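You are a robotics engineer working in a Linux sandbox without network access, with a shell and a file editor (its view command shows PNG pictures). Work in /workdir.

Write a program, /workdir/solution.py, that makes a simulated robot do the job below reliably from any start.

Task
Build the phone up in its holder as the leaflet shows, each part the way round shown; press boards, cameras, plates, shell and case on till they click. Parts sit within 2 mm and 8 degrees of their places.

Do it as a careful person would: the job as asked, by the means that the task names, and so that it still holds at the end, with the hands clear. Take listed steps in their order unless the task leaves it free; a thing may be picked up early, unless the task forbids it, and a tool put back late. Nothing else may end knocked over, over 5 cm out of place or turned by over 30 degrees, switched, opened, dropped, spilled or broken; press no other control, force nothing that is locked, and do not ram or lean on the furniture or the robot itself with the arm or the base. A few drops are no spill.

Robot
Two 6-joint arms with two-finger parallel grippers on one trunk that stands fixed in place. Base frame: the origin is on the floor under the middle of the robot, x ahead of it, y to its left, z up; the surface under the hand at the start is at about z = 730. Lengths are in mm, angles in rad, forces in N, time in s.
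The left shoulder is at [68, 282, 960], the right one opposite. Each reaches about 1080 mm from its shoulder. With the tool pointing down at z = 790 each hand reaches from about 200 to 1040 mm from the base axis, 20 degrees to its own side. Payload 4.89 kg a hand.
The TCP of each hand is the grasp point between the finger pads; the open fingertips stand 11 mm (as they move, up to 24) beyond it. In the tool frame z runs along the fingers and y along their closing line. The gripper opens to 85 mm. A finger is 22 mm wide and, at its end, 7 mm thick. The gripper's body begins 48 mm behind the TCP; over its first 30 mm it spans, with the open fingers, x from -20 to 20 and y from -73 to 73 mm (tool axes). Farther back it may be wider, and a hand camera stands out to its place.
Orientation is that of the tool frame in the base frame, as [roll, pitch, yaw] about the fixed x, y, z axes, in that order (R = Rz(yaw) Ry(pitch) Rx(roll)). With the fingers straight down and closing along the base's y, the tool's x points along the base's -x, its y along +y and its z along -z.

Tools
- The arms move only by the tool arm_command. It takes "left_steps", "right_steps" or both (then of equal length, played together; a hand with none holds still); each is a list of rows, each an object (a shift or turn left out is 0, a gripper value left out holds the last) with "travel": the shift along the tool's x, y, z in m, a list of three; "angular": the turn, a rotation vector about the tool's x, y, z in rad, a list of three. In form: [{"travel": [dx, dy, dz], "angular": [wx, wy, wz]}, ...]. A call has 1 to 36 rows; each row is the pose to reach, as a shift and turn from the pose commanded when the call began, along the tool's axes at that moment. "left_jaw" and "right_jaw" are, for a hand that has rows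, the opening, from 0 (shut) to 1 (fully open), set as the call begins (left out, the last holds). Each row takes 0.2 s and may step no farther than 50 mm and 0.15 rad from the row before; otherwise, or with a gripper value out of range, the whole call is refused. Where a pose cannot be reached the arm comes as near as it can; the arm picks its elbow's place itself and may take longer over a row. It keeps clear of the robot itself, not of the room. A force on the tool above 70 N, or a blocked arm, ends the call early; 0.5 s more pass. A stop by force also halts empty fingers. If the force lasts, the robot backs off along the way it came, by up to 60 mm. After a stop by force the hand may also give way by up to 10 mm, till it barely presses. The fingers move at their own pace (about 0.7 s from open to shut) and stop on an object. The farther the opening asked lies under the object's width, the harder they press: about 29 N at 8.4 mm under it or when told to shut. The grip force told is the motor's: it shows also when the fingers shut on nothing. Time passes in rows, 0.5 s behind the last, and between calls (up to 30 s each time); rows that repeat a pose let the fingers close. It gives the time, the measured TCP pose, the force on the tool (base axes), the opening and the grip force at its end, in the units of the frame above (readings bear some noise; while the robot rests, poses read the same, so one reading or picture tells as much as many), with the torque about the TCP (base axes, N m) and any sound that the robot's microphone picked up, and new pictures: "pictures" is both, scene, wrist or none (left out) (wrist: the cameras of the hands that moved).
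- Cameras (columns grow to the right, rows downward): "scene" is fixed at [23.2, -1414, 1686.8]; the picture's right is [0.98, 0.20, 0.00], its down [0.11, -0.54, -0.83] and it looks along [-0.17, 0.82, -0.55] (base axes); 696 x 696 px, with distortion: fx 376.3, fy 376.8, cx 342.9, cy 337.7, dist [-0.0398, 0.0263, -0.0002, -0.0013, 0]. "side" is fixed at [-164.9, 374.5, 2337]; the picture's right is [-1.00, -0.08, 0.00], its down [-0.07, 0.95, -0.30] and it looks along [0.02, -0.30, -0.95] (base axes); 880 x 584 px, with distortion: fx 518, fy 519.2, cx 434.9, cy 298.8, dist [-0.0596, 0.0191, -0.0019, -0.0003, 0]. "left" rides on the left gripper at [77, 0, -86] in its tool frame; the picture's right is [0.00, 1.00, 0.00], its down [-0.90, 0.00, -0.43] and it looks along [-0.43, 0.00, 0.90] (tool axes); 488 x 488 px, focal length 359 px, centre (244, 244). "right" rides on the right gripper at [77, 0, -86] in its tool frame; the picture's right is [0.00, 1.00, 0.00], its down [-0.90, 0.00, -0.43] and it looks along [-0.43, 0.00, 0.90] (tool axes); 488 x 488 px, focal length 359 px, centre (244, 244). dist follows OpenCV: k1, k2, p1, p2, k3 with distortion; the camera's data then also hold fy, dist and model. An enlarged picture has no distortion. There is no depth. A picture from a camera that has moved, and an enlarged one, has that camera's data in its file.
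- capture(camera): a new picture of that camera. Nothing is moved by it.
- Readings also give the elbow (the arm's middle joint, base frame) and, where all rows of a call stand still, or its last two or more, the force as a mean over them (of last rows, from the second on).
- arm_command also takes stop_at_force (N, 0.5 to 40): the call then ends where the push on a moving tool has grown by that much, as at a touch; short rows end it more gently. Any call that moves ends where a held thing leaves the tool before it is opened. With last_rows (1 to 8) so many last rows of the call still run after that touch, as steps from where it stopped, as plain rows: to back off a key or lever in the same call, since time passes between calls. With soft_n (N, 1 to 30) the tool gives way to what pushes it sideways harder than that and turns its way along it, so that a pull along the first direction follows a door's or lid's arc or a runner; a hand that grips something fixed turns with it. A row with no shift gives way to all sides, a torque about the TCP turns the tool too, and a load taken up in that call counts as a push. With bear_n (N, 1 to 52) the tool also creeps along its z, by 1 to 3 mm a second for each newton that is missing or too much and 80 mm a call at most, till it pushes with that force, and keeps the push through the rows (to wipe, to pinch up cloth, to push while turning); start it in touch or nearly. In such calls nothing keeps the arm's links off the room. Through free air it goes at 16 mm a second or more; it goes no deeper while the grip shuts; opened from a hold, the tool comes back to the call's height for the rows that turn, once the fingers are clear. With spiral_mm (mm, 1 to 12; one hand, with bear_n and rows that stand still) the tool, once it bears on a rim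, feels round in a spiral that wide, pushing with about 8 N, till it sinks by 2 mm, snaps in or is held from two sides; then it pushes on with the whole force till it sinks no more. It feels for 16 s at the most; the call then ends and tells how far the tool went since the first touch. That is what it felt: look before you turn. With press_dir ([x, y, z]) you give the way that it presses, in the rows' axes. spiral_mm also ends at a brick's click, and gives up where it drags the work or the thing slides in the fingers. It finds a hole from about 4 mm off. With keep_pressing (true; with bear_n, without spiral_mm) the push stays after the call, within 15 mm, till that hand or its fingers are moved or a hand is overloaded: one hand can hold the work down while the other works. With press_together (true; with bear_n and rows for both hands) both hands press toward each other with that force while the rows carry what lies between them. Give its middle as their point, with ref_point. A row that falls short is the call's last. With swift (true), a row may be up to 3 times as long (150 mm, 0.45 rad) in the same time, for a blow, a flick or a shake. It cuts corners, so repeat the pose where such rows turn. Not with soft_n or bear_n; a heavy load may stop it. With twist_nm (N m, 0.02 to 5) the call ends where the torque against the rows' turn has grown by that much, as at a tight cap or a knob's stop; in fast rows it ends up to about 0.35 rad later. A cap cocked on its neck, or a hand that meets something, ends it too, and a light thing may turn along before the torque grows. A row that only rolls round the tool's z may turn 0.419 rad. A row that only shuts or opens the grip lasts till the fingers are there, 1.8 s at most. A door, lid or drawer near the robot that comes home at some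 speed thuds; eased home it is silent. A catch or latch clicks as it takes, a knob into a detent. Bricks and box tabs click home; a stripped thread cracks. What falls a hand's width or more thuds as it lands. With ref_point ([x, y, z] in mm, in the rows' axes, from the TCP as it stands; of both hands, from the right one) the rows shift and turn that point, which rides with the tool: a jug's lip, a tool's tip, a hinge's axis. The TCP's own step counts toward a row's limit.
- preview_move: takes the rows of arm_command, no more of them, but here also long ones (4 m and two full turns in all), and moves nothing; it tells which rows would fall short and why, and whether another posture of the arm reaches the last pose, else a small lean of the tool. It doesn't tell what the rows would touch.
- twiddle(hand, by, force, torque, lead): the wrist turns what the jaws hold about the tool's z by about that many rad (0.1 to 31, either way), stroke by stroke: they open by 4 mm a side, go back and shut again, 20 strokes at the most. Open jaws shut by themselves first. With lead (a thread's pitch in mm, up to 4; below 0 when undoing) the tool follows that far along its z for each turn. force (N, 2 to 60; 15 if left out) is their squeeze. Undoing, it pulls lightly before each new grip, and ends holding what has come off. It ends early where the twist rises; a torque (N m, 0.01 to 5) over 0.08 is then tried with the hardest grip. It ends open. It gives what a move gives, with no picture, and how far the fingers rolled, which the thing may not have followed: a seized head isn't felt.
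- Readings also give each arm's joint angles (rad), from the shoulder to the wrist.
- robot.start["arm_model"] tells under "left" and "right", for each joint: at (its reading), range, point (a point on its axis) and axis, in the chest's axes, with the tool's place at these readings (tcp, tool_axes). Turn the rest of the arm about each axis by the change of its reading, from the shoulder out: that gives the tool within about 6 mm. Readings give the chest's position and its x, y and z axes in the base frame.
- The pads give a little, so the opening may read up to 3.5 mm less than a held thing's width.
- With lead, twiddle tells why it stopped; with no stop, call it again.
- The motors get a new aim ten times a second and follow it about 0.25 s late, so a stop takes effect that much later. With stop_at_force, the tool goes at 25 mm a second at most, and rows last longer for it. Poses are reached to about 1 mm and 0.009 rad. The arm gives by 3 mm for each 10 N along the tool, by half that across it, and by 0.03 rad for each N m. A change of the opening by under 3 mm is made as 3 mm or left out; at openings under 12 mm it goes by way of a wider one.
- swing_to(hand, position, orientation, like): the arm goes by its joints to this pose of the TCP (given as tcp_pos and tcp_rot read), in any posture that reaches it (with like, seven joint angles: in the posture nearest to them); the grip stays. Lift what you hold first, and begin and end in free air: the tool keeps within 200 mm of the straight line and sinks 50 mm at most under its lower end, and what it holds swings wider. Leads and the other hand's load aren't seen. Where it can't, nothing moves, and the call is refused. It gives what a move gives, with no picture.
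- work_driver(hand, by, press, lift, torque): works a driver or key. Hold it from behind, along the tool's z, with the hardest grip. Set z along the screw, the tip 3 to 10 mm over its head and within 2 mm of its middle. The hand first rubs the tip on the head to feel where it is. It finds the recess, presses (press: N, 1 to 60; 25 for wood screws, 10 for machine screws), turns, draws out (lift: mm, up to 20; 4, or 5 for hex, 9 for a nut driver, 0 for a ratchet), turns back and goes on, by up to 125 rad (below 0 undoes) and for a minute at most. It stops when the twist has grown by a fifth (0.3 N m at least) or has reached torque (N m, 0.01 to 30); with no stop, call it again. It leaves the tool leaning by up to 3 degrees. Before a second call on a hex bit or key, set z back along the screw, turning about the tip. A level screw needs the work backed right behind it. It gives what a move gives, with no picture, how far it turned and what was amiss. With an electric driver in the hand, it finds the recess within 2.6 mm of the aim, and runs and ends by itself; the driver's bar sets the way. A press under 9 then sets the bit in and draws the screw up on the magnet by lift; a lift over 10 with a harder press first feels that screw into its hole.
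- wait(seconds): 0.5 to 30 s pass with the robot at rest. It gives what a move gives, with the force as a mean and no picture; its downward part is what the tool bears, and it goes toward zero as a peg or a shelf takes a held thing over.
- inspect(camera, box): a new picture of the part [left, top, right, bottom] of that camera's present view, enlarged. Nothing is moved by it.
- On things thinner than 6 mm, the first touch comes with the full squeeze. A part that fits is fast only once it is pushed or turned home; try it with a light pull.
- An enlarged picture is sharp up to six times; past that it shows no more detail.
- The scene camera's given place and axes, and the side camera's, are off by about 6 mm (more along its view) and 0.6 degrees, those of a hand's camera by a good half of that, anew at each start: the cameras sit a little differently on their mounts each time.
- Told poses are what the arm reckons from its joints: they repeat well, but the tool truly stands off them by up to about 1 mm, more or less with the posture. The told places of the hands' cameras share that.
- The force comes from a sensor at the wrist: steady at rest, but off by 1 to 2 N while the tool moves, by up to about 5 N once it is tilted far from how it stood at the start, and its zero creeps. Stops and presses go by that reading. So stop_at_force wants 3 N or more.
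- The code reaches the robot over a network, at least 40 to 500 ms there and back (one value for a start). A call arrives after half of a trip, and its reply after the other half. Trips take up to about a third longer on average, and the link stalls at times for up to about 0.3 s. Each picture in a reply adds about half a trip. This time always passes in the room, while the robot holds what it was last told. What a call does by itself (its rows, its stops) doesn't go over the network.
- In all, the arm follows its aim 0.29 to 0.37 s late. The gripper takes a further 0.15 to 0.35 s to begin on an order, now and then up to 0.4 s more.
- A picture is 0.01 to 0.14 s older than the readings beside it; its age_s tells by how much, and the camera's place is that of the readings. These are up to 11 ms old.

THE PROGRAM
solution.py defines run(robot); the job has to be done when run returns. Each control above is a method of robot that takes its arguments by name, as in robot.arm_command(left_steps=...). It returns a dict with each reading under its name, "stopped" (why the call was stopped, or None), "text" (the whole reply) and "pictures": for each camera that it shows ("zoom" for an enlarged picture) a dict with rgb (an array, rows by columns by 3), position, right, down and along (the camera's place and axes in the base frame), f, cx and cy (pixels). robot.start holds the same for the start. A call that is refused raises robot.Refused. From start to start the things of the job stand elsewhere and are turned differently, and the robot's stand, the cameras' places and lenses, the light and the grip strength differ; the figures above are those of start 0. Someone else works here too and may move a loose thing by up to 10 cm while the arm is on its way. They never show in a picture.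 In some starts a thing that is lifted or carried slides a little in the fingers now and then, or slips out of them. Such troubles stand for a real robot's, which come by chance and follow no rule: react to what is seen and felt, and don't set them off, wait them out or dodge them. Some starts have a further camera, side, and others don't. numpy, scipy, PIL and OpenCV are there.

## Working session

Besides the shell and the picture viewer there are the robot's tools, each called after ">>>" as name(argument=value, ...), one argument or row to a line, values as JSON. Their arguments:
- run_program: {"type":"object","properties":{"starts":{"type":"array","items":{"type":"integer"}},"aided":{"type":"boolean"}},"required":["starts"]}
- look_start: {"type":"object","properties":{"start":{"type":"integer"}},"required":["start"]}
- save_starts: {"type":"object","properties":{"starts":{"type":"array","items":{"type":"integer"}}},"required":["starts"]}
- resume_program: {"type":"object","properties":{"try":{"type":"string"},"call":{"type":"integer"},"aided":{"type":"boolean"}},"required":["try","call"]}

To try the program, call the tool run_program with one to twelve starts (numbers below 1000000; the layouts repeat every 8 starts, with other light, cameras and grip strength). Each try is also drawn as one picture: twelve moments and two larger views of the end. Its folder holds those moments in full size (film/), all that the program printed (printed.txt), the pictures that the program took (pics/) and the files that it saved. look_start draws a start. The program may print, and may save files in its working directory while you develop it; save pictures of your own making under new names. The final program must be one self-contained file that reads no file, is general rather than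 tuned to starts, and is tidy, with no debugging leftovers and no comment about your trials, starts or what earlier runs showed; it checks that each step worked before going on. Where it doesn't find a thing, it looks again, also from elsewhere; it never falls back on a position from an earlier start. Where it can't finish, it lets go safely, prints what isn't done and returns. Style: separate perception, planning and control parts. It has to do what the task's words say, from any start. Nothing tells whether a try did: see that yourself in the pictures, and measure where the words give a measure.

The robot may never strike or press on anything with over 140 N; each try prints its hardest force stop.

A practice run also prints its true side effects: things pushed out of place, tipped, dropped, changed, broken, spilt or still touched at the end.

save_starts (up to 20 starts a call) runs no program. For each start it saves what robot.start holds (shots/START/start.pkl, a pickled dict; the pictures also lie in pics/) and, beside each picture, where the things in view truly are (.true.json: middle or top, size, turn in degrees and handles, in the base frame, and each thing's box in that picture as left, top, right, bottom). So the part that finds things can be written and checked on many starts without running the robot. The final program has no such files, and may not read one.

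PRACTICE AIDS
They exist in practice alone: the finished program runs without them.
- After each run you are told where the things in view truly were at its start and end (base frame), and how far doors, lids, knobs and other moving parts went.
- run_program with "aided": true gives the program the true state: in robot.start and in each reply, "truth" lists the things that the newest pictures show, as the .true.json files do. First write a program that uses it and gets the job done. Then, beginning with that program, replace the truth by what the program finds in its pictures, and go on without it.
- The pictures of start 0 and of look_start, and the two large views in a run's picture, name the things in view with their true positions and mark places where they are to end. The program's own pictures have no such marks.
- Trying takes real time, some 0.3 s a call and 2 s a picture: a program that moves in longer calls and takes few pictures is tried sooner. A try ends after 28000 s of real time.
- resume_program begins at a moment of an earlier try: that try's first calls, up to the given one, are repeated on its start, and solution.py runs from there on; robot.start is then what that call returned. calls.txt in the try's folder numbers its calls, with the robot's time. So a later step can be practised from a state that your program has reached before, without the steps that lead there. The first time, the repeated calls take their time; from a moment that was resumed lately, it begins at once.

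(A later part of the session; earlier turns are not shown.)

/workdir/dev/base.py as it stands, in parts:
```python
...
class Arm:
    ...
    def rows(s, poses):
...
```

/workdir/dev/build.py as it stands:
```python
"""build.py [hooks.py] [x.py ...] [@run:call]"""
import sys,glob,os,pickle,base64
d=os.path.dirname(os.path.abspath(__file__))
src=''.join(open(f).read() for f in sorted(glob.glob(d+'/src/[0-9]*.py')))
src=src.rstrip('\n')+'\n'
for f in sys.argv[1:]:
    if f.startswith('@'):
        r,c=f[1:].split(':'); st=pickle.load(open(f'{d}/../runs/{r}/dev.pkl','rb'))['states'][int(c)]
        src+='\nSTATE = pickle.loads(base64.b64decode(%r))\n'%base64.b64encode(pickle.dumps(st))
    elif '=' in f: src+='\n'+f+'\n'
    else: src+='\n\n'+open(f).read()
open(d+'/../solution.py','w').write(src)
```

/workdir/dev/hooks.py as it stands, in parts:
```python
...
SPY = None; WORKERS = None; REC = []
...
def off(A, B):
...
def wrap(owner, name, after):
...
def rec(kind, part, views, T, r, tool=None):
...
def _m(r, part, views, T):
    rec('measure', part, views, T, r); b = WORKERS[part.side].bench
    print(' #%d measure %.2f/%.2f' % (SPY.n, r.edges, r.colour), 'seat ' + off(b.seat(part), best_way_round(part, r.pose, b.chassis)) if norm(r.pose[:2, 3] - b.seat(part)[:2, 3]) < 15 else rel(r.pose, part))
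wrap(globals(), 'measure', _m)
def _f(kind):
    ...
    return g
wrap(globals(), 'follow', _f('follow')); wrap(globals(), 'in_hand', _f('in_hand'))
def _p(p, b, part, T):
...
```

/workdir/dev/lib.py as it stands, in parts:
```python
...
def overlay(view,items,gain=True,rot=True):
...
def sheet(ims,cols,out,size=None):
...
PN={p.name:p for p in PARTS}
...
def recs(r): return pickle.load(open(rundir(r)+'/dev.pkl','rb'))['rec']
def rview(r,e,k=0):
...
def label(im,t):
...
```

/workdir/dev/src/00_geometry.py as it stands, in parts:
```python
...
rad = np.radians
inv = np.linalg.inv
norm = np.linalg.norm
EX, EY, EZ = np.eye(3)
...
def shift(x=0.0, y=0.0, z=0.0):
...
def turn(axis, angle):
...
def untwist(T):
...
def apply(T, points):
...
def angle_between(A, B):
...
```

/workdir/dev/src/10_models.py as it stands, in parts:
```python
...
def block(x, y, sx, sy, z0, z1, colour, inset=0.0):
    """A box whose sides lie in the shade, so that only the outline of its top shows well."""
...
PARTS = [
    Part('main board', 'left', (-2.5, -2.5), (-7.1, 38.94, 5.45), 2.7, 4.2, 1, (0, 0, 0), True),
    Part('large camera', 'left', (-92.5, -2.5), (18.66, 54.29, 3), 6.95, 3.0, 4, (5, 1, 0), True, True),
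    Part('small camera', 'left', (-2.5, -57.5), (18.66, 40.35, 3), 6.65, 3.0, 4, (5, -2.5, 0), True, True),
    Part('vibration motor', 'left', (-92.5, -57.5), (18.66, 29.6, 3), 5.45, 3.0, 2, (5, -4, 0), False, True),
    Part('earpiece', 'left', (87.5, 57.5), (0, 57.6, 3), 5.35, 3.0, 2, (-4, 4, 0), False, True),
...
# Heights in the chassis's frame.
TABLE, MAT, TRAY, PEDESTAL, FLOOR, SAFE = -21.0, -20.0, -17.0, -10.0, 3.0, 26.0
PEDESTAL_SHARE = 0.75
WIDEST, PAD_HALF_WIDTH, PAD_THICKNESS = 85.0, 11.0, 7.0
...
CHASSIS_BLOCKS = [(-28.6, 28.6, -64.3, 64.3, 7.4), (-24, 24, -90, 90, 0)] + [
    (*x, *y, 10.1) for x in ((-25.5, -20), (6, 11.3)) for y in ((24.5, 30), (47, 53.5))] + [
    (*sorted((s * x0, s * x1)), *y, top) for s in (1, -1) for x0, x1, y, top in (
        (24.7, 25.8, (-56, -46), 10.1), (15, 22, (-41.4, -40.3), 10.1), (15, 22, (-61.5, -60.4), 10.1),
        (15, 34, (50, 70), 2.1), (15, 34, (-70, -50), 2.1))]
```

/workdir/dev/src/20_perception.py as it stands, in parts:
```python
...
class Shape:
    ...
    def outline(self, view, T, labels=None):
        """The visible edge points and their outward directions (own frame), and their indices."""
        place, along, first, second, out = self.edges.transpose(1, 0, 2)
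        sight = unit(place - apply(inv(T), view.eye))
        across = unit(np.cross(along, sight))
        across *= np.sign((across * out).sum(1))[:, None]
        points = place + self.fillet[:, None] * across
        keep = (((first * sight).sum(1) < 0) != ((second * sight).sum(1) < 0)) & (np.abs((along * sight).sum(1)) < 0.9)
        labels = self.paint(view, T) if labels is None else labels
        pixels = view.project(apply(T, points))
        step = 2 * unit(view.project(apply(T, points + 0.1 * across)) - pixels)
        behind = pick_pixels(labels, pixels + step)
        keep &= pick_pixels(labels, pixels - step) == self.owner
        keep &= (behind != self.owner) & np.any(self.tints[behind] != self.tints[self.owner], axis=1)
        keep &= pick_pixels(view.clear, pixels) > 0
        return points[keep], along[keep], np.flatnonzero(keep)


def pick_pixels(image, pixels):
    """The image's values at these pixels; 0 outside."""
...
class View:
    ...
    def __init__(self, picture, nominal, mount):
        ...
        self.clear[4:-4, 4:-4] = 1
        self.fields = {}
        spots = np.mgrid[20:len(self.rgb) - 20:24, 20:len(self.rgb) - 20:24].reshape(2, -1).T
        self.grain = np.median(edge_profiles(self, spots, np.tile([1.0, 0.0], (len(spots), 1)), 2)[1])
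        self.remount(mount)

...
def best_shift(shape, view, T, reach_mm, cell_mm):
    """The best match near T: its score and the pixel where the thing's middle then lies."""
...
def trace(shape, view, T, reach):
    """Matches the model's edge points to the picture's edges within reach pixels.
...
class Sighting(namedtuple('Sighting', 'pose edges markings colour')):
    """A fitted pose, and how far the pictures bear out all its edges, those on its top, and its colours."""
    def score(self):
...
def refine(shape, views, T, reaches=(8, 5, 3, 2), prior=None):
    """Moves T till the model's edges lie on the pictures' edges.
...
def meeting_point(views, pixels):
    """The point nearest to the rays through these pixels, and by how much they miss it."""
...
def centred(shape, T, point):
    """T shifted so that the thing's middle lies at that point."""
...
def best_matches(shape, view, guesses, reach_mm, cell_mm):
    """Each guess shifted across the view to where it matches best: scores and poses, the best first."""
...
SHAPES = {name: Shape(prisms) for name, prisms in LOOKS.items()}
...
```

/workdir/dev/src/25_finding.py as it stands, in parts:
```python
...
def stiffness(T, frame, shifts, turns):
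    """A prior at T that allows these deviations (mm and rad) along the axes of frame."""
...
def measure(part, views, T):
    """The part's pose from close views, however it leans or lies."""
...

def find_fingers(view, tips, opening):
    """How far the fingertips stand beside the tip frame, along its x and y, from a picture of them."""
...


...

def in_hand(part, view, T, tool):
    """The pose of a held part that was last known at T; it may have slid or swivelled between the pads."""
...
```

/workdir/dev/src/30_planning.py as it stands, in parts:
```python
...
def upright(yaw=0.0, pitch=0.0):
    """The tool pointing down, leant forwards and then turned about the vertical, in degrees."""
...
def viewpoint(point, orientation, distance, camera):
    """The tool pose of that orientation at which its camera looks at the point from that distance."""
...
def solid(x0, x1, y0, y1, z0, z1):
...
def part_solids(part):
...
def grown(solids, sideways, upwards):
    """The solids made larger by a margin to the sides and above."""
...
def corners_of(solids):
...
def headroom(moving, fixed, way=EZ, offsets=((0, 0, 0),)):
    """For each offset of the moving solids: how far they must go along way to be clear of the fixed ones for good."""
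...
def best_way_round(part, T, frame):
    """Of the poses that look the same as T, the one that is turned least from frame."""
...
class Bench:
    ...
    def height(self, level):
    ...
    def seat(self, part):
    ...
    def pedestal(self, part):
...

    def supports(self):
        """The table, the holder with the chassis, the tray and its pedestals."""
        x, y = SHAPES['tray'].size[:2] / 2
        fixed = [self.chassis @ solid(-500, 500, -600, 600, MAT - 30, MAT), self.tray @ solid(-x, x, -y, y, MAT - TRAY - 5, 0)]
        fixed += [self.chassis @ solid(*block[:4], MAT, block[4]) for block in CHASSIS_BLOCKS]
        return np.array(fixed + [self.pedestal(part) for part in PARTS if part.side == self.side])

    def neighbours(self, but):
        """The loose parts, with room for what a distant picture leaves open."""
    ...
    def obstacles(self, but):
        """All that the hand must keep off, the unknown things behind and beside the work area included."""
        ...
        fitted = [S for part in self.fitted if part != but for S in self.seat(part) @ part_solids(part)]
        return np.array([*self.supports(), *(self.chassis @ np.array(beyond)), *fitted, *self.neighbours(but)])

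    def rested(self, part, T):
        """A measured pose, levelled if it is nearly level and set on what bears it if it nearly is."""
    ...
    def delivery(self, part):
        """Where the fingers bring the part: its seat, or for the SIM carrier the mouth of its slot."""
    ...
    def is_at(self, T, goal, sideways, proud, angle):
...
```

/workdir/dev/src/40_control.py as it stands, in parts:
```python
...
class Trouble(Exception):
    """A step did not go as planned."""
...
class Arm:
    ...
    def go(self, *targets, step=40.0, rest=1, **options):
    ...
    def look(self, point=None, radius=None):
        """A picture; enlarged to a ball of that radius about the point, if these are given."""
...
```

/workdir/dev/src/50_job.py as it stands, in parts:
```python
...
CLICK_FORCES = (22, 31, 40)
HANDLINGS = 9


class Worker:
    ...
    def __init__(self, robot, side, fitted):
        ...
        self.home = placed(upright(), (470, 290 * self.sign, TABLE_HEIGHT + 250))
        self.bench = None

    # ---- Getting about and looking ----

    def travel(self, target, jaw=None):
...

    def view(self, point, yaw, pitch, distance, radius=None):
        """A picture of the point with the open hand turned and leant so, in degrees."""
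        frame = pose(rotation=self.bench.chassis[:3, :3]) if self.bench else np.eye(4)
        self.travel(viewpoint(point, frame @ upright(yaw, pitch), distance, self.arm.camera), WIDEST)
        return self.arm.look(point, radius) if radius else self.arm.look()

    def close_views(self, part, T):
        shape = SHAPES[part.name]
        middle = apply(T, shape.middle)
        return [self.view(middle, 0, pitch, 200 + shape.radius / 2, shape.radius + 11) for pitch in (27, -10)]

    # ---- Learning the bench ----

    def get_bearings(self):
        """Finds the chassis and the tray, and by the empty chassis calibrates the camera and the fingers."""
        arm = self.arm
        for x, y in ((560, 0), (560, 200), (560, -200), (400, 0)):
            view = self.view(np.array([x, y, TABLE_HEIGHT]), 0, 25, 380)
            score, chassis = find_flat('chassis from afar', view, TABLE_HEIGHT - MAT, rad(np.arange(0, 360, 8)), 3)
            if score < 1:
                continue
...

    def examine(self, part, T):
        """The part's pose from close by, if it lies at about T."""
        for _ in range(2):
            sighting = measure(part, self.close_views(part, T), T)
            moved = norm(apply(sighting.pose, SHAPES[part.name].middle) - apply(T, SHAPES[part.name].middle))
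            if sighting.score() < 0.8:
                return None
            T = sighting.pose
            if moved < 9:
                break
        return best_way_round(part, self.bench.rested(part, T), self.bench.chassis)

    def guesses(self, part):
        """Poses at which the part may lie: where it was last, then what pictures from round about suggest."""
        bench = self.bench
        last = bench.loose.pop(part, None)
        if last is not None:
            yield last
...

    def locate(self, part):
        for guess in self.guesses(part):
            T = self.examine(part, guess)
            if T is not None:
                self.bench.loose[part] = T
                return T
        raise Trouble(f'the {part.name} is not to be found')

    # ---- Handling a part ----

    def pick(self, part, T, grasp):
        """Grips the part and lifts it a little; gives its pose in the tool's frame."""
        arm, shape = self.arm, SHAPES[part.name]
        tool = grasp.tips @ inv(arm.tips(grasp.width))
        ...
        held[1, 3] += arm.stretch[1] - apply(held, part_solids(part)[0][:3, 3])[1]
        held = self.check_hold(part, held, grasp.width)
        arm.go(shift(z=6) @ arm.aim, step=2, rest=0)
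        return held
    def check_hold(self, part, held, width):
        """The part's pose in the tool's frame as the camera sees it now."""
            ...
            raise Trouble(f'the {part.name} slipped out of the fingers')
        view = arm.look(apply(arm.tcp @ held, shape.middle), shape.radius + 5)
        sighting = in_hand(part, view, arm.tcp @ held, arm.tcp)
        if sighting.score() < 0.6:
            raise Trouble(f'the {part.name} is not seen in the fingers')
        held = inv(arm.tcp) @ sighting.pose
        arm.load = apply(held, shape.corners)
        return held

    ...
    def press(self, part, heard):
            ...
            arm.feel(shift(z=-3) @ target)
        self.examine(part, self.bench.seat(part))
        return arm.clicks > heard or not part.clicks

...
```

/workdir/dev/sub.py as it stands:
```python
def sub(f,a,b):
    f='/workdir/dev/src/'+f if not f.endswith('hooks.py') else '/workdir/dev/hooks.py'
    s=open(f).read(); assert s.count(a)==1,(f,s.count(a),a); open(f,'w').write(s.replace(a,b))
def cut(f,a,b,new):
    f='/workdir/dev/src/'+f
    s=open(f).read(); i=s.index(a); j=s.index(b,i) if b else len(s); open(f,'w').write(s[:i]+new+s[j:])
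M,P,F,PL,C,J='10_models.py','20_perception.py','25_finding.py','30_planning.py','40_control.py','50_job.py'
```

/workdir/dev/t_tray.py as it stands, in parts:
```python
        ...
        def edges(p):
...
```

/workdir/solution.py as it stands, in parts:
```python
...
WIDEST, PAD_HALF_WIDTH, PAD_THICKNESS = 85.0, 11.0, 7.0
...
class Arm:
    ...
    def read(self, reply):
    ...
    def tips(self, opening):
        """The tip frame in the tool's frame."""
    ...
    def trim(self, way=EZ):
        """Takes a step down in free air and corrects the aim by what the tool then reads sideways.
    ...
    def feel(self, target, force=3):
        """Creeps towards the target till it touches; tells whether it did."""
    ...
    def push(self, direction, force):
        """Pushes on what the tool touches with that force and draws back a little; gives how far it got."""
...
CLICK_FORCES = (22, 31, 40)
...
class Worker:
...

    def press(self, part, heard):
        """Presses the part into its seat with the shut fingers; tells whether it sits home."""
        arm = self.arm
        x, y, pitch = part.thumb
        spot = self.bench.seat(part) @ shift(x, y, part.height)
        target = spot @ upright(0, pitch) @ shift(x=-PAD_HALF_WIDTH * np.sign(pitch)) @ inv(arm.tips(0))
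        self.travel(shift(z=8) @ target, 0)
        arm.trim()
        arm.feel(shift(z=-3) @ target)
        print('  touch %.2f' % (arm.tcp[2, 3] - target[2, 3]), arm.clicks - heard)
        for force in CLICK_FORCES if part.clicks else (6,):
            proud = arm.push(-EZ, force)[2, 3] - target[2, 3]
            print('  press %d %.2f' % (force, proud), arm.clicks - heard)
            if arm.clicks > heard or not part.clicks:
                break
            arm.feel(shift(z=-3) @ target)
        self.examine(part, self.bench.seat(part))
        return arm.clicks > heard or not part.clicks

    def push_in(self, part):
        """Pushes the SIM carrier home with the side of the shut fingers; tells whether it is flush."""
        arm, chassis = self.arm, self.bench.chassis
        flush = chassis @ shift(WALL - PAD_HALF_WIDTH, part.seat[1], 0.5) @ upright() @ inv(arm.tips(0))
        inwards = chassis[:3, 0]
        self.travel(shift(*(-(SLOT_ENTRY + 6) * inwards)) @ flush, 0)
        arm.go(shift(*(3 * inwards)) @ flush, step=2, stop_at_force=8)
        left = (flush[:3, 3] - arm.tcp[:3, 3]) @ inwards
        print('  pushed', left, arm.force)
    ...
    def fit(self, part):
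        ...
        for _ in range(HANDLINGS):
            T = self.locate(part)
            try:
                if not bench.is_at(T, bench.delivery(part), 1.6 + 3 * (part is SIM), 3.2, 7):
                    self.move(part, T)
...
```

```bash
cd /workdir/dev; cat > t_hand.py <<'E'
from lib import *
def imprint(shape, view, T):
    index = shape.outline(view, T)[2]
    points, found, _, weight = trace(shape, view, T, 4)
    q = apply(view.inverse @ T, points)
    q[:, :2] = (found - view.centre) / view.f * q[:, 2:]
    twin, keep = copy.copy(shape), weight > 0.7
    twin.edges, twin.owner, twin.fillet = (v[index[keep]] for v in (shape.edges, shape.owner, shape.fillet))
    twin.edges[:, 0] += (apply(inv(T) @ view.pose, q) - points)[keep]
    return twin
def first(shape, view, T, tool):
    starts=[T]+[G for _,G in best_matches(shape, view, [T], 2, 0.2)]+[shift(*(d*tool[:3,0]))@T for d in (-0.8,0.8)]
    return max((refine(shape, [view], G, (10, 6, 4, 3), stiffness(T, tool, (1.5, 1, 0.3), (0.02, 0.03, 0.02))) for G in starts),key=Sighting.score)
def two(shape, view, T, tool):
    still = refine(shape, [view], T, (6, 4, 3), stiffness(T, tool, (1, 1, 0.3), (0.02, 0.03, 0.02)))
    middle = apply(T, shape.middle)
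    guesses = [centred(shape, turn(tool[:3, 1], a) @ T, middle + d * tool[:3, 2])
               for a in rad([0, -7, 7, -15, 15, -25, 25]) for d in (-2, 0, 2, 5)]
    loose = [refine(shape, [view], G, (10, 6, 4, 3,2), stiffness(T, tool, (3, 1, 3), (0.02, 0.2, 0.02)))
             for _, G in best_matches(shape, view, guesses, 8, np.clip(shape.radius / 40, 0.3, 1))[:3]]
    return still, max(loose, key=Sighting.score)
for r in ['010_start%d'%i for i in (0,1,2,3,4,6,7)]:
    R=recs(r); ref=None
    for i,e in enumerate(R):
        if e['kind']=='follow': ref=None
        if e['kind']!='in_hand': continue
        p=PN[e['part']]; v=rview(r,e)
        if ref is None:
            f=first(SHAPES[p.name],v,e['T'],e['tool']); ref=inv(e['tool'])@f.pose; sh=imprint(SHAPES[p.name],v,f.pose); print('\n',r[-1],p.name[:7],'%.2f/%.2f'%f[1:3],(ref-inv(e['tool'])@e['T'])[:3,3].round(1),end=' '); continue
        T=e['tool']@ref; a,b=two(sh,v,T,e['tool']); d=apply(inv(e['tool'])@b.pose,sh.middle)-apply(ref,sh.middle)
        c=two(sh,v,e['tool']@shift(2,0,0)@ref,e['tool'])[0]
        print('| %.2f %.2f %4.1f,%4.1f,%3.0f (%.2f)'%(a.edges,b.edges,d[0],d[2],np.degrees(angle_between(b.pose,T)),c.edges),end=' ')
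E
python3 t_hand.py
```

```text
 0 main bo 0.61/0.61 [-0.2 -0.   0.1] | 0.94 0.94 -0.0, 0.0,  0 (0.49) | 0.91 0.91  0.0, 0.0,  0 (0.53) 
 0 large c 0.60/0.57 [-0.6  0.  -0.3] | 0.77 0.79  0.3,-0.5,  0 (0.29) | 0.78 0.73 -0.2, 0.1,  1 (0.30) 
 0 small c 0.52/0.96 [-0.3  0.  -0.2] | 0.89 0.88  0.2,-0.3,  0 (0.30) | 0.93 0.93  0.0,-0.1,  0 (0.32) 
 0 vibrati 0.60/0.64 [0.6 0.2 0.1] | 0.92 0.91 -0.1, 0.2,  1 (0.68) | 0.89 0.89 -0.1, 0.2,  1 (0.73) 
 1 main bo 0.69/0.69 [-0.2 -0.1  0.2] | 0.85 0.85  0.0, 0.0,  0 (0.42) | 0.91 0.91  0.0, 0.0,  0 (0.45) 
 1 main bo 0.65/0.65 [-0.4  0.1 -0.1] | 0.96 0.96 -0.0, 0.0,  0 (0.50) | 0.96 0.96  0.0,-0.0,  0 (0.52) 
 1 large c 0.63/0.62 [ 0.1 -0.  -0. ] | 0.86 0.86  0.2,-0.4,  0 (0.40) | 0.84 0.74  0.5,-0.8,  1 (0.33) 
 1 small c 0.45/0.78 [-0.4 -0.  -0.1] | 0.93 0.95  0.2,-0.2,  0 (0.35) | 0.92 0.93  0.1,-0.2,  0 (0.29) 
 1 vibrati 0.47/0.17 [-1.1 -1.2 -0.1] | 0.87 0.61  7.1, 5.0, 30 (0.59) | 0.84 0.87 -1.1,-0.3, 16 (0.62) 
 1 earpiec 0.65/0.97 [-0.1 -0.  -0. ] | 0.85 0.86  0.3,-0.4,  0 (0.61) | 0.87 0.87 -0.1, 0.1,  0 (0.62) 
 1 chargin 0.49/0.49 [-0.3 -0.3 -0. ] | 0.87 0.87  0.0,-0.0,  0 (0.36) | 0.84 0.84  0.0,-0.1,  0 (0.38) 
 1 chargin 0.72/0.72 [-0.4 -0.1  0.1] | 0.88 0.81  0.3, 0.1,  2 (0.45) | 0.91 0.91  0.0, 0.0,  0 (0.54) 
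 2 main bo 0.71/0.71 [-0.5 -0.   0.1] | 0.86 0.87 -0.1, 0.1,  0 (0.50) | 0.82 0.82 -0.1, 0.0,  0 (0.51) 
 2 large c 0.65/0.64 [ 0.2 -0.1 -0.2] | 0.80 0.81  0.3,-0.5,  0 (0.28) | 0.75 0.75  0.3,-0.5,  0 (0.29) 
 2 small c 0.57/0.91 [-0.   0.  -0.1] | 0.90 0.92 -0.1, 0.1,  0 (0.38) | 0.94 0.94  0.0,-0.1,  0 (0.27) 
 2 vibrati 0.50/0.81 [-0.1  0.  -0.1] | 0.92 0.93  0.0,-0.1,  0 (0.50) | 0.91 0.92  0.2,-0.3,  0 (0.51) 
 3 main bo 0.62/0.62 [-0.3 -0.1 -0.3] | 0.91 0.91 -0.1, 0.1,  0 (0.44) | 0.89 0.89 -0.1, 0.1,  0 (0.41) 
 3 large c 0.66/0.65 [-0.  -0.1 -0.2] | 0.79 0.79  0.3,-0.5,  0 (0.27) | 0.76 0.71 -0.1,-0.1,  1 (0.26) 
 3 small c 0.48/0.87 [-0.4 -0.1 -0.1] | 0.30 0.96  0.2, 1.6,  1 (0.30) | 0.38 0.93  0.2, 1.5,  1 (0.24) 
 3 vibrati 0.47/0.61 [ 0.1  0.2 -0.1] | 0.85 0.89  0.1,-0.4,  7 (0.53) | 0.81 0.80  0.0,-0.0,  1 (0.68) 
 3 earpiec 0.61/0.97 [ 0.3  0.1 -0.1] | 0.83 0.85 -0.3, 0.3,  0 (0.64) | 0.78 0.86 -0.8, 0.9,  1 (0.72) 
 3 chargin 0.61/0.61 [-0.5  0.   0.2] | 0.95 0.95  0.1,-0.1,  0 (0.38) | 0.96 0.96  0.1,-0.1,  0 (0.45) 
 3 chargin 0.76/0.76 [ 0.5 -0.1  0. ] | 0.90 0.82  0.3,-0.0,  2 (0.49) | 0.91 0.91  0.1,-0.1,  0 (0.55) 
 4 main bo 0.62/0.62 [-0.3  0.  -0.2] | 0.91 0.91 -0.0, 0.1,  0 (0.49) | 0.89 0.89  0.0, 0.0,  0 (0.54) 
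 4 large c 0.58/0.60 [-0.3 -0.  -0.3] | 0.81 0.82  0.3,-0.5,  0 (0.28) | 0.74 0.74  0.2,-0.3,  0 (0.29) 
 4 small c 0.54/0.97 [-0.3  0.  -0.2] | 0.98 0.98  0.2,-0.2,  0 (0.34) | 0.97 0.97  0.1,-0.2,  0 (0.31) 
 4 vibrati 0.51/0.69 [ 0.1  0.  -0. ] | 0.84 0.84 -0.0, 0.0,  0 (0.41) | 0.78 0.80  0.1,-0.1,  0 (0.47) 
 4 vibrati 0.52/0.38 [-0.7  0.5  0. ] | 0.84 0.95 -1.1, 0.3,  7 (0.28) | 0.76 0.55 -1.0,-2.4,  0 (0.37) 
 6 main bo 0.63/0.63 [-0.5  0.  -0.5] | 0.95 0.95  0.0,-0.0,  0 (0.48) | 0.91 0.91  0.1,-0.1,  0 (0.52) 
 6 large c 0.64/0.60 [-0.2  0.  -0.3] | 0.81 0.82  0.3,-0.4,  0 (0.28) | 0.80 0.73  0.6,-0.9,  1 (0.34) 
 6 small c 0.54/0.89 [-0.7  0.1 -0.2] | 0.96 0.96 -0.0, 0.0,  0 (0.36) | 0.96 0.97 -0.1, 0.1,  0 (0.32) 
 6 small c 0.74/0.00 [-0.3  0.2  0.1] | 0.94 0.94  0.1,-0.1,  0 (0.51) | 0.94 0.94  0.0,-0.1,  0 (0.51) 
 6 small c 0.57/0.90 [-0.1  0.2 -0.1] | 0.92 0.93 -0.1, 0.2,  0 (0.28) | 0.96 0.96  0.0, 0.0,  0 (0.35) 
 6 vibrati 0.53/0.80 [-0.4 -0.  -0.1] | 0.93 0.93  0.1,-0.2,  0 (0.55) | 0.91 0.92 -0.1, 0.1,  1 (0.55) 
 6 vibrati 0.44/0.33 [-0.6 -0.4 -0.1] | 0.67 0.69 -1.0,-1.3,  2 (0.63) | 0.67 0.72  0.8,-0.3,  1 (0.59) 
 7 main bo 0.56/0.56 [-0.6 -0.1 -0.5] | 0.92 0.92 -0.1, 0.1,  0 (0.47) | 0.91 0.91 -0.1, 0.1,  0 (0.45) 
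 7 large c 0.60/0.59 [-0.1 -0.1 -0.3] | 0.78 0.78  0.2,-0.3,  0 (0.32) | 0.74 0.66  0.5,-0.8,  1 (0.27) 
 7 large c 0.43/0.33 [-2.  -0.5 -0.2] | 0.64 0.63  1.1, 0.2,  7 (0.36) | 0.65 0.59  0.9, 0.4,  6 (0.37) 
 7 large c 0.62/0.61 [-0.2 -0.   0. ] | 0.77 0.77  0.3,-0.4,  0 (0.28) | 0.78 0.79 -0.1, 0.1,  0 (0.25) 
 7 small c 0.53/0.92 [-0.7 -0.1 -0.2] | 0.94 0.94  0.1,-0.1,  0 (0.19) | 0.92 0.91 -0.3, 0.3,  1 (0.24) 
 7 vibrati 0.51/0.65 [ 0.7 -0.3 -0.1] | 0.66 0.67  0.8,-1.4,  3 (0.51) | 0.68 0.67  2.0,-3.0,  9 (0.50) 
 7 earpiec 0.57/0.91 [-0.1  0.1 -0. ] | 0.80 0.82 -0.1, 0.3,  1 (0.58) | 0.88 0.88 -0.1, 0.2,  0 (0.58) 
 7 earpiec 0.61/0.93 [-0.1  0.1 -0.1] | 0.86 0.86 -0.2, 0.2,  0 (0.64) 
 7 chargin 0.64/0.64 [-0.3  0.  -0.2] | 0.90 0.89  0.1,-0.1,  0 (0.47) | 0.92 0.92  0.0,-0.0,  0 (0.50) 
 7 chargin 0.71/0.71 [-0.1 -0.  -0.2] | 0.85 0.85 -0.0, 0.1,  0 (0.49) | 0.89 0.91  0.0,-0.0,  0 (0.51) 
```

```bash
cd /workdir/dev
python3 - <<'E'
from sub import *
sub(P,"""        keep &= pick_pixels(view.clear, pixels) > 0
        return points[keep]""","""        keep &= pick_pixels(view.clear, pixels) > 0
        keep &= (first[:, 2] > 0.5) | (apply(T, points)[:, 2] > view.rim)
        return points[keep]""")
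sub(P,"""        self.fields = {}
        spots""","""        self.rim = -np.inf      # under this height, walls hide a thing's sides
        self.fields = {}
        spots""")
cut(F,"def in_hand(",None,'''def as_gripped(part, view, T, tool):
    """The pose of a part that has just been gripped at about T, and a copy of its shape with the edges as seen there."""
    shape = SHAPES[part.name]
    starts = [shift(*(x * tool[:3, 0])) @ T for x in (0, -0.8, 0.8)] + [best_matches(shape, view, [T], 2, 0.2)[0][1]]
    prior = stiffness(T, tool, (1.5, 1, 0.3), (0.02, 0.03, 0.02))
    sighting = max((refine(shape, [view], G, (10, 6, 4, 3), prior) for G in starts), key=Sighting.score)
    index = shape.outline(view, sighting.pose)[2]
    points, found, _, weight = trace(shape, view, sighting.pose, 4)
    seen = apply(view.inverse @ sighting.pose, points)
    seen[:, :2] = (found - view.centre) / view.f * seen[:, 2:]
    imprint, clear = copy.copy(shape), weight > 0.7
    imprint.edges, imprint.owner, imprint.fillet = (rows[index[clear]] for rows in (shape.edges, shape.owner, shape.fillet))
    imprint.edges[:, 0] += (apply(inv(sighting.pose) @ view.pose, seen) - points)[clear]
    return sighting, imprint


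def in_hand(imprint, view, T, tool):
    """The pose of a held part that was last known at T; it may have slid or swivelled between the pads."""
    still = refine(imprint, [view], T, (6, 4, 3), stiffness(T, tool, (1, 1, 0.3), (0.02, 0.03, 0.02)))
    if still.edges > 0.8:
        return still._replace(pose=T)
    middle = apply(T, imprint.middle)
    guesses = [centred(imprint, turn(tool[:3, 1], a) @ T, middle - d * EZ)
               for a in rad([0, -7, 7, -15, 15, -25, 25]) for d in (0, 1.5, 3, 6)]
    prior = stiffness(T, tool, (2, 1, 3), (0.02, 0.2, 0.02))
    slid = max((refine(imprint, [view], G, (10, 6, 4, 3, 2), prior)
                for _, G in best_matches(imprint, view, guesses, 8, np.clip(imprint.radius / 40, 0.3, 1))[:4]), key=Sighting.score)
    return slid if slid.edges > still.edges + 0.12 else still._replace(pose=T)


''')
sub(F,'''def find_fingers(''','''def in_place(part, views, T):
    """How well close views bear out that the part lies level at T, or a little proud of it."""
    prior = stiffness(T, T, (0.6, 0.6, 1.5), (0.015, 0.015, 0.03))
    return max((refine(SHAPES[part.name], views, T @ shift(z=z), (6, 4, 3, 2), prior) for z in (0, 0.8, 1.6)), key=Sighting.score)


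def find_fingers(''')
sub(M,"TABLE, MAT, TRAY, PEDESTAL, FLOOR, SAFE = -21.0, -20.0, -17.0, -10.0, 3.0, 26.0","MAT, TRAY, PEDESTAL, FLOOR, RIBS, SAFE = -20.0, -17.0, -10.0, 3.0, 6.2, 26.0")
sub(PL,'''    def supports(self):
        """The table, the holder with the chassis, the tray and its pedestals."""
        x, y = SHAPES['tray'].size[:2] / 2
        fixed = [self.chassis @ solid(-500, 500, -600, 600, MAT - 30, MAT), self.tray @ solid(-x, x, -y, y, MAT - TRAY - 5, 0)]
        fixed += [self.chassis @ solid(*block[:4], MAT, block[4]) for block in CHASSIS_BLOCKS]
        return np.array(fixed + [self.pedestal(part) for part in PARTS if part.side == self.side])
''','''    def over_chassis(self, point):
        return bool(np.all(np.abs(apply(inv(self.chassis), point)[:2]) < SHAPES['chassis'].size[:2] / 2))

    def supports(self):
        """The table, the tray and its pedestals."""
        x, y = SHAPES['tray'].size[:2] / 2
        fixed = [self.chassis @ solid(-500, 500, -600, 600, MAT - 30, MAT), self.tray @ solid(-x, x, -y, y, MAT - TRAY - 5, 0)]
        return np.array(fixed + [self.pedestal(part) for part in PARTS if part.side == self.side])
''')
sub(PL,'''        return np.array([*self.supports(), *(self.chassis @ np.array(beyond)), *fitted, *self.neighbours(but)])
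''','''        holder = [solid(*block[:4], MAT, block[4]) for block in CHASSIS_BLOCKS]
        return np.array([*self.supports(), *(self.chassis @ np.array(beyond + holder)), *fitted, *self.neighbours(but)])

    def can_lie(self, part, T):
        """Whether a part at T neither floats nor is sunk into what bears it."""
        solids = T @ part_solids(part)
        if self.over_chassis(apply(T, SHAPES[part.name].middle)) and corners_of(solids)[:, 2].min() < self.height(-1):
            return False
        return headroom(solids, self.supports())[0] < 2.5 and headroom(grown(solids, 1, 0), self.obstacles(part))[0] > -3
''')
cut(J,"    def view(self","    # ---- Learning",'''    def view(self, point, yaw, pitch, distance, radius=None):
        """A picture of the point with the open hand turned and leant so, in degrees.

        The hand keeps to the middle of the bench, and leans outwards for what lies beside that.
        """
        frame = self.bench.chassis if self.bench else np.eye(4)
        aside = apply(inv(frame), point)[1]
        roll = turn(EX, np.sign(aside) * np.arcsin(np.clip((abs(aside) - VIEW_SPAN) / distance, 0, 0.6)))
        self.travel(viewpoint(point, frame @ roll @ upright(yaw, pitch), distance, self.arm.camera), WIDEST)
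        return self.arm.look(point, radius) if radius else self.arm.look()

    def close_views(self, part, T):
        shape = SHAPES[part.name]
        middle = apply(T, shape.middle)
        views = [self.view(middle, 0, pitch, 200 + shape.radius / 2, shape.radius + 11) for pitch in (27, -10)]
        for view in views if self.bench.over_chassis(middle) else ():
            view.rim = self.bench.height(RIBS)
        return views

''')
sub(J,"HANDLINGS = 9\n","HANDLINGS = 9\nVIEW_SPAN = 225.0\n")
cut(J,"    def examine(self","    def guesses(",'''    def examine(self, part, T):
        """The part's pose from close by, if it lies at about T."""
        bench, shape = self.bench, SHAPES[part.name]
        for _ in range(2):
            views = self.close_views(part, T)
            sighting = in_place(part, views, T) if np.allclose(T, bench.delivery(part)) else None
            if sighting is None or sighting.markings < 0.45 or sighting.score() < 0.8:
                sighting = measure(part, views, T)
            moved = norm(apply(sighting.pose, shape.middle) - apply(T, shape.middle))
            T = bench.rested(part, sighting.pose)
            if sighting.score() < 0.8 or not bench.can_lie(part, T):
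                return None
            if moved < 9:
                break
        return best_way_round(part, T, bench.chassis)

''')
cut(J,"    def locate(self","    # ---- Handling",'''    def locate(self, part):
        refuted = []
        for guess in self.guesses(part):
            if any(self.bench.is_at(guess, other, 3, 9, 15) for other in refuted):
                continue
            T = self.examine(part, guess)
            if T is not None:
                self.bench.loose[part] = T
                return T
            refuted.append(guess)
        raise Trouble(f'the {part.name} is not to be found')

''')
sub(J,'''        held = self.check_hold(part, held, grasp.width)
        arm.go(shift(z=6)''','''        view = arm.look(apply(arm.tcp @ held, shape.middle), shape.radius + 5)
        sighting, self.imprint = as_gripped(part, view, arm.tcp @ held, arm.tcp)
        if sighting.score() < 0.6:
            raise Trouble(f'the {part.name} is not seen between the fingers')
        held = inv(arm.tcp) @ sighting.pose
        arm.load = apply(held, shape.corners)
        arm.go(shift(z=6)''')
sub(J,"sighting = in_hand(part, view, arm.tcp @ held, arm.tcp)\n        if sighting.score() < 0.6:","sighting = in_hand(self.imprint, view, arm.tcp @ held, arm.tcp)\n        if sighting.edges < 0.45:")
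sub(J,"        self.bench = None\n\n    # ---- Getting","        self.bench = None\n        self.imprint = None     # how the part in the hand looked when it was gripped\n\n    # ---- Getting")
sub(J,"        self.examine(part, self.bench.seat(part))\n","")
H='hooks.py'
sub(H,"wrap(globals(), 'follow', _f('follow')); wrap(globals(), 'in_hand', _f('in_hand'))","""wrap(globals(), 'follow', _f('follow')); wrap(globals(), 'as_gripped', lambda r, *a: _f('gripped')(r[0], *a))
def _h(r, imp, view, T, tool):
    part = next(p for p in PARTS if SHAPES[p.name].prisms is imp.prisms); rec('in_hand', part, [view], T, r, tool)
    print(' #%d in_hand %.2f' % (SPY.n, r.edges), '' if r.pose is T else 'SLID %s %.1f' % (tool[:3, :3].T @ (apply(r.pose, imp.middle) - apply(T, imp.middle)), np.degrees(angle_between(T, r.pose))), 'open %.1f' % WORKERS[part.side].arm.opening)
wrap(globals(), 'in_hand', _h)
def _ip(r, part, views, T): rec('in_place', part, views, T, r); print(' #%d in_place %.2f/%.2f/%.2f' % (SPY.n, *r[1:]), off(T, r.pose))
wrap(globals(), 'in_place', _ip)
wrap(Bench, 'can_lie', lambda r, *a: r or print(' cannot lie there'))""")
sub(H,"""print(' #%d measure %.2f/%.2f' % (SPY.n, r.edges, r.colour)""","""print(' #%d measure %.2f/%.2f/%.2f' % (SPY.n, *r[1:])""")
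E
grep -n "TABLE\b" src/*.py
cat > t_v.py <<'E'
from lib import *
for r in ['010_start%d'%i for i in range(8)]:
    print(r,end=' ')
    for e in recs(r):
        p=PN[e['part']]; seat=e['chassis']@shift(*p.seat)
        if e['kind']!='measure' or not np.allclose(e['T'],seat): continue
        V=[rview(r,e,k) for k in (0,1)]
        for v in V: v.rim=e['chassis'][2,3]+RIBS
        f=in_place(p,V,seat); x=untwist(inv(seat)@f.pose)
        print(p.name[:3],'%.2f/%.2f/%.2f z%.1f|'%(*f[1:],x[2]),end=' ')
    print()
E
python3 t_v.py
```

```text
010_start0 mai 0.87/0.87/0.68 z1.4| mai 0.87/0.87/0.66 z0.2| lar 0.69/0.59/0.72 z0.8| lar 0.65/0.58/0.72 z0.2| sma 0.83/0.91/0.73 z1.0| sma 0.78/0.89/0.70 z0.0| vib 0.57/0.38/0.72 z1.8| 
010_start1 mai 0.88/0.88/0.72 z1.8| mai 0.88/0.88/0.72 z0.3| lar 0.39/0.27/0.85 z2.0| lar 0.66/0.65/0.84 z0.5| sma 0.83/0.92/0.67 z1.6| sma 0.83/0.93/0.65 z0.4| vib 0.58/0.49/0.77 z1.2| vib 0.56/0.44/0.75 z1.6| ear 0.92/0.97/0.78 z0.4| ear 0.88/0.96/0.77 z0.3| cha 0.75/0.75/0.56 z0.7| cha 0.74/0.74/0.56 z0.8| cha 0.74/0.74/0.55 z1.0| cha 0.72/0.72/0.53 z0.3| cha 0.75/0.75/0.55 z1.1| cha 0.73/0.73/0.55 z0.2| cha 0.70/0.70/0.54 z1.3| cha 0.73/0.73/0.54 z1.3| 
010_start2 mai 0.88/0.88/0.73 z1.3| mai 0.90/0.90/0.76 z0.1| lar 0.71/0.64/0.86 z1.2| lar 0.68/0.63/0.85 z0.1| sma 0.69/0.70/0.72 z0.6| sma 0.84/0.95/0.73 z0.1| vib 0.47/0.38/0.74 z1.8| 
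010_start3 mai 0.86/0.86/0.73 z1.4| mai 0.88/0.88/0.77 z0.6| lar 0.49/0.44/0.82 z2.0| lar 0.66/0.60/0.81 z0.2| sma 0.66/0.59/0.61 z2.0| sma 0.61/0.60/0.67 z0.5| vib 0.63/0.41/0.79 z-0.3| vib 0.59/0.39/0.68 z0.3| ear 0.44/0.15/0.47 z0.3| ear 0.55/0.41/0.54 z0.6| cha 0.68/0.68/0.66 z-0.3| cha 0.73/0.73/0.66 z0.8| cha 0.72/0.72/0.67 z0.6| cha 0.70/0.70/0.65 z0.7| cha 0.61/0.61/0.70 z3.2| cha 0.71/0.71/0.66 z0.8| cha 0.73/0.73/0.67 z0.4| cha 0.69/0.69/0.69 z1.0| 
010_start4 mai 0.88/0.88/0.73 z1.8| mai 0.87/0.87/0.74 z0.7| lar 0.55/0.44/0.83 z1.2| lar 0.62/0.58/0.84 z0.8| sma 0.88/0.91/0.76 z1.4| sma 0.68/0.54/0.68 z1.0| vib 0.32/0.22/0.63 z0.9| 
010_start5 mai 0.85/0.85/0.74 z2.1| mai 0.88/0.88/0.74 z0.6| 
010_start6 mai 0.85/0.85/0.73 z1.5| mai 0.89/0.89/0.74 z0.2| lar 0.72/0.61/0.84 z1.2| lar 0.58/0.48/0.78 z0.8| sma 0.35/0.13/0.13 z1.4| sma 0.55/0.39/0.53 z1.5| sma 0.72/0.62/0.67 z0.8| vib 0.48/0.31/0.63 z0.7| vib 0.39/0.18/0.60 z0.5| 
010_start7 mai 0.87/0.87/0.62 z1.8| mai 0.88/0.88/0.65 z0.7| lar 0.57/0.55/0.70 z1.1| lar 0.66/0.57/0.72 z0.8| lar 0.59/0.55/0.70 z0.1| sma 0.79/0.88/0.64 z0.7| sma 0.80/0.88/0.63 z-0.0| vib 0.49/0.34/0.72 z1.5| vib 0.62/0.39/0.72 z1.0| ear 0.80/0.83/0.57 z1.0| cha 0.54/0.54/0.66 z1.4| cha 0.70/0.70/0.67 z0.8| cha 0.72/0.72/0.68 z0.9| cha 0.71/0.71/0.69 z1.0| cha 0.67/0.67/0.66 z0.4| cha 0.71/0.71/0.66 z0.9| cha 0.72/0.72/0.69 z0.9| cha 0.72/0.72/0.67 z0.9| 
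```

```bash
cd /workdir/dev; python3 - <<'E'
from sub import *
cut(F,"    prior = stiffness(T, T, (0.6","def find_fingers(",'''    shape = SHAPES[part.name]
    pixels = [best_shift(shape, view, T @ shift(z=0.7), 1.6, 0.2)[1] for view in views]
    starts = [centred(shape, T, meeting_point(views, pixels)[0]), T, T @ shift(z=1.5)]
    prior = stiffness(T, T, (0.6, 0.6, 1.5), (0.015, 0.015, 0.03))
    return max((refine(shape, views, G, (9, 6, 4, 2), prior) for G in starts), key=Sighting.score)


''')
E
cat > t_v.py <<'E'
from lib import *
ims=[]
for r in ['010_start%d'%i for i in range(8)]:
    print(r,end=' ')
    for e in recs(r):
        p=PN[e['part']]; seat=e['chassis']@shift(*p.seat)
        if e['kind']!='measure' or not np.allclose(e['T'],seat) or p.name[0] in 'mc': continue
        V=[rview(r,e,k) for k in (0,1)]
        for v in V: v.rim=e['chassis'][2,3]+RIBS
        f=in_place(p,V,seat); x=untwist(inv(seat)@f.pose)
        print(p.name[:3],'%.2f/%.2f/%.2f z%.1f|'%(*f[1:],x[2]),end=' ')
        if p.name[0] in 've' and r[-1] in '137': ims+=[label(overlay(v,[(SHAPES[p.name],f.pose)])[100:-100,100:-100],'%s %.2f'%(r[-1],f.markings)) for v in V]
    print()
sheet(ims,6,'a',250)
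E
python3 t_v.py
```

```text
010_start0 lar 0.70/0.60/0.72 z0.8| lar 0.68/0.58/0.72 z0.0| sma 0.83/0.92/0.72 z1.0| sma 0.77/0.91/0.72 z0.1| vib 0.66/0.55/0.75 z1.8| 
010_start1 lar 0.63/0.63/0.84 z2.1| lar 0.66/0.64/0.84 z0.5| sma 0.82/0.92/0.67 z1.6| sma 0.83/0.93/0.66 z0.4| vib 0.61/0.41/0.81 z3.5| vib 0.58/0.33/0.82 z3.7| ear 0.92/0.97/0.78 z0.3| ear 0.88/0.96/0.77 z0.3| 
010_start2 lar 0.71/0.63/0.85 z1.1| lar 0.69/0.63/0.85 z-0.2| sma 0.86/0.94/0.75 z1.1| sma 0.84/0.95/0.74 z0.1| vib 0.47/0.40/0.74 z1.8| 
010_start3 lar 0.62/0.59/0.82 z1.7| lar 0.67/0.62/0.81 z0.3| sma 0.83/0.92/0.73 z1.2| sma 0.81/0.92/0.75 z-0.4| vib 0.63/0.41/0.80 z-0.3| vib 0.58/0.35/0.81 z1.3| ear 0.88/0.95/0.69 z-0.5| ear 0.88/0.97/0.68 z-0.3| 
010_start4 lar 0.63/0.58/0.82 z1.1| lar 0.63/0.55/0.83 z-0.0| sma 0.88/0.91/0.76 z1.4| sma 0.81/0.90/0.77 z0.2| vib 0.37/0.22/0.69 z0.8| 
010_start5 
010_start6 lar 0.73/0.63/0.84 z1.3| lar 0.65/0.56/0.81 z-0.2| sma 0.41/0.20/0.27 z2.2| sma 0.86/0.93/0.76 z2.3| sma 0.86/0.93/0.74 z0.2| vib 0.49/0.34/0.65 z2.0| vib 0.38/0.18/0.65 z1.7| 
010_start7 lar 0.58/0.55/0.71 z1.7| lar 0.63/0.56/0.71 z1.0| lar 0.62/0.52/0.71 z-0.6| sma 0.79/0.91/0.63 z0.8| sma 0.80/0.89/0.63 z-0.0| vib 0.59/0.37/0.75 z2.0| vib 0.59/0.40/0.72 z0.8| ear 0.86/0.95/0.61 z0.2| 
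```

View /workdir/pics/a.png

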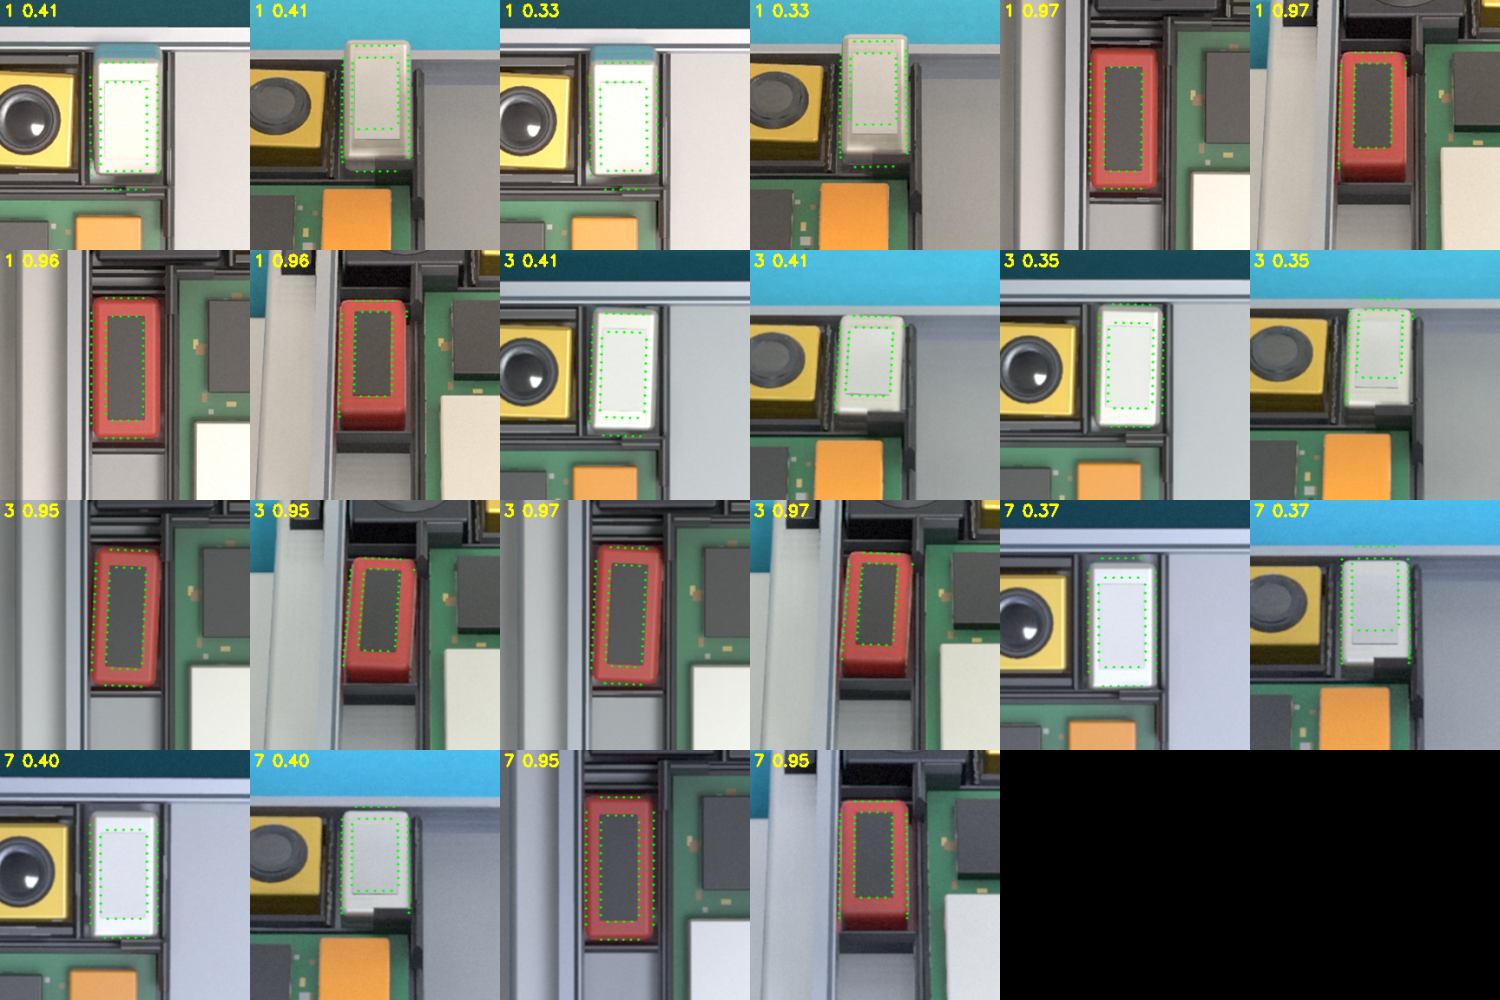

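```bash
cd /workdir/dev; python3 - <<'E'
from sub import *
sub(J,"""            if sighting is None or sighting.markings < 0.45 or sighting.score() < 0.8:
""","""            if not (sighting and sighting.markings > 0.3 and sighting.score() > 0.85 and bench.is_at(sighting.pose, T, 1.3, 2.8, 5)):
""")
cut(J,"    def press(self","    def push_in(",'''    def press(self, part, heard):
        """Presses the part into its seat with the shut fingers; tells whether it sits home."""
        arm, seat = self.arm, self.bench.seat(part)
        x, y, pitch = part.thumb
        spot = seat @ shift(x, y, part.height)
        target = spot @ upright(0, pitch) @ shift(x=PAD_HALF_WIDTH * np.sign(pitch)) @ inv(arm.tips(0))

        def touch():
            arm.feel(shift(z=-3) @ target)
            print('  touch %.2f' % (arm.tcp[2, 3] - target[2, 3]), arm.clicks - heard)
            return arm.tcp[2, 3] - target[2, 3]

        self.travel(shift(z=9) @ target, 0)
        arm.trim()
        proud = touch()
        if not -1.2 < proud < (2.6 if part.clicks else 0.9):
            self.bench.loose[part] = shift(z=proud / 2) @ seat
            return False
        for force in CLICK_FORCES if part.clicks else (6,):
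            proud = arm.push(-EZ, force)[2, 3] - target[2, 3]
            print('  press %d %.2f' % (force, proud), arm.clicks - heard)
            if arm.clicks > heard or not part.clicks:
                return True
            touch()
        return False

''')
sub(J,"""            T = self.locate(part)
            try:
""","""            try:
                T = self.locate(part)
""")
E
grep "== " ../runs/010_start3/printed.txt ../runs/010_start7/printed.txt | grep charg; python3 build.py hooks.py @010_start3:$(grep "== charg" ../runs/010_start3/printed.txt | sed 's/.*call \([0-9]*\).*/\1/'); python3 -c "import ast;ast.parse(open('../solution.py').read())"
```

```text
../runs/010_start3/printed.txt:== charging board (call 255, cpu 39)
../runs/010_start7/printed.txt:== charging board (call 306, cpu 49)
```

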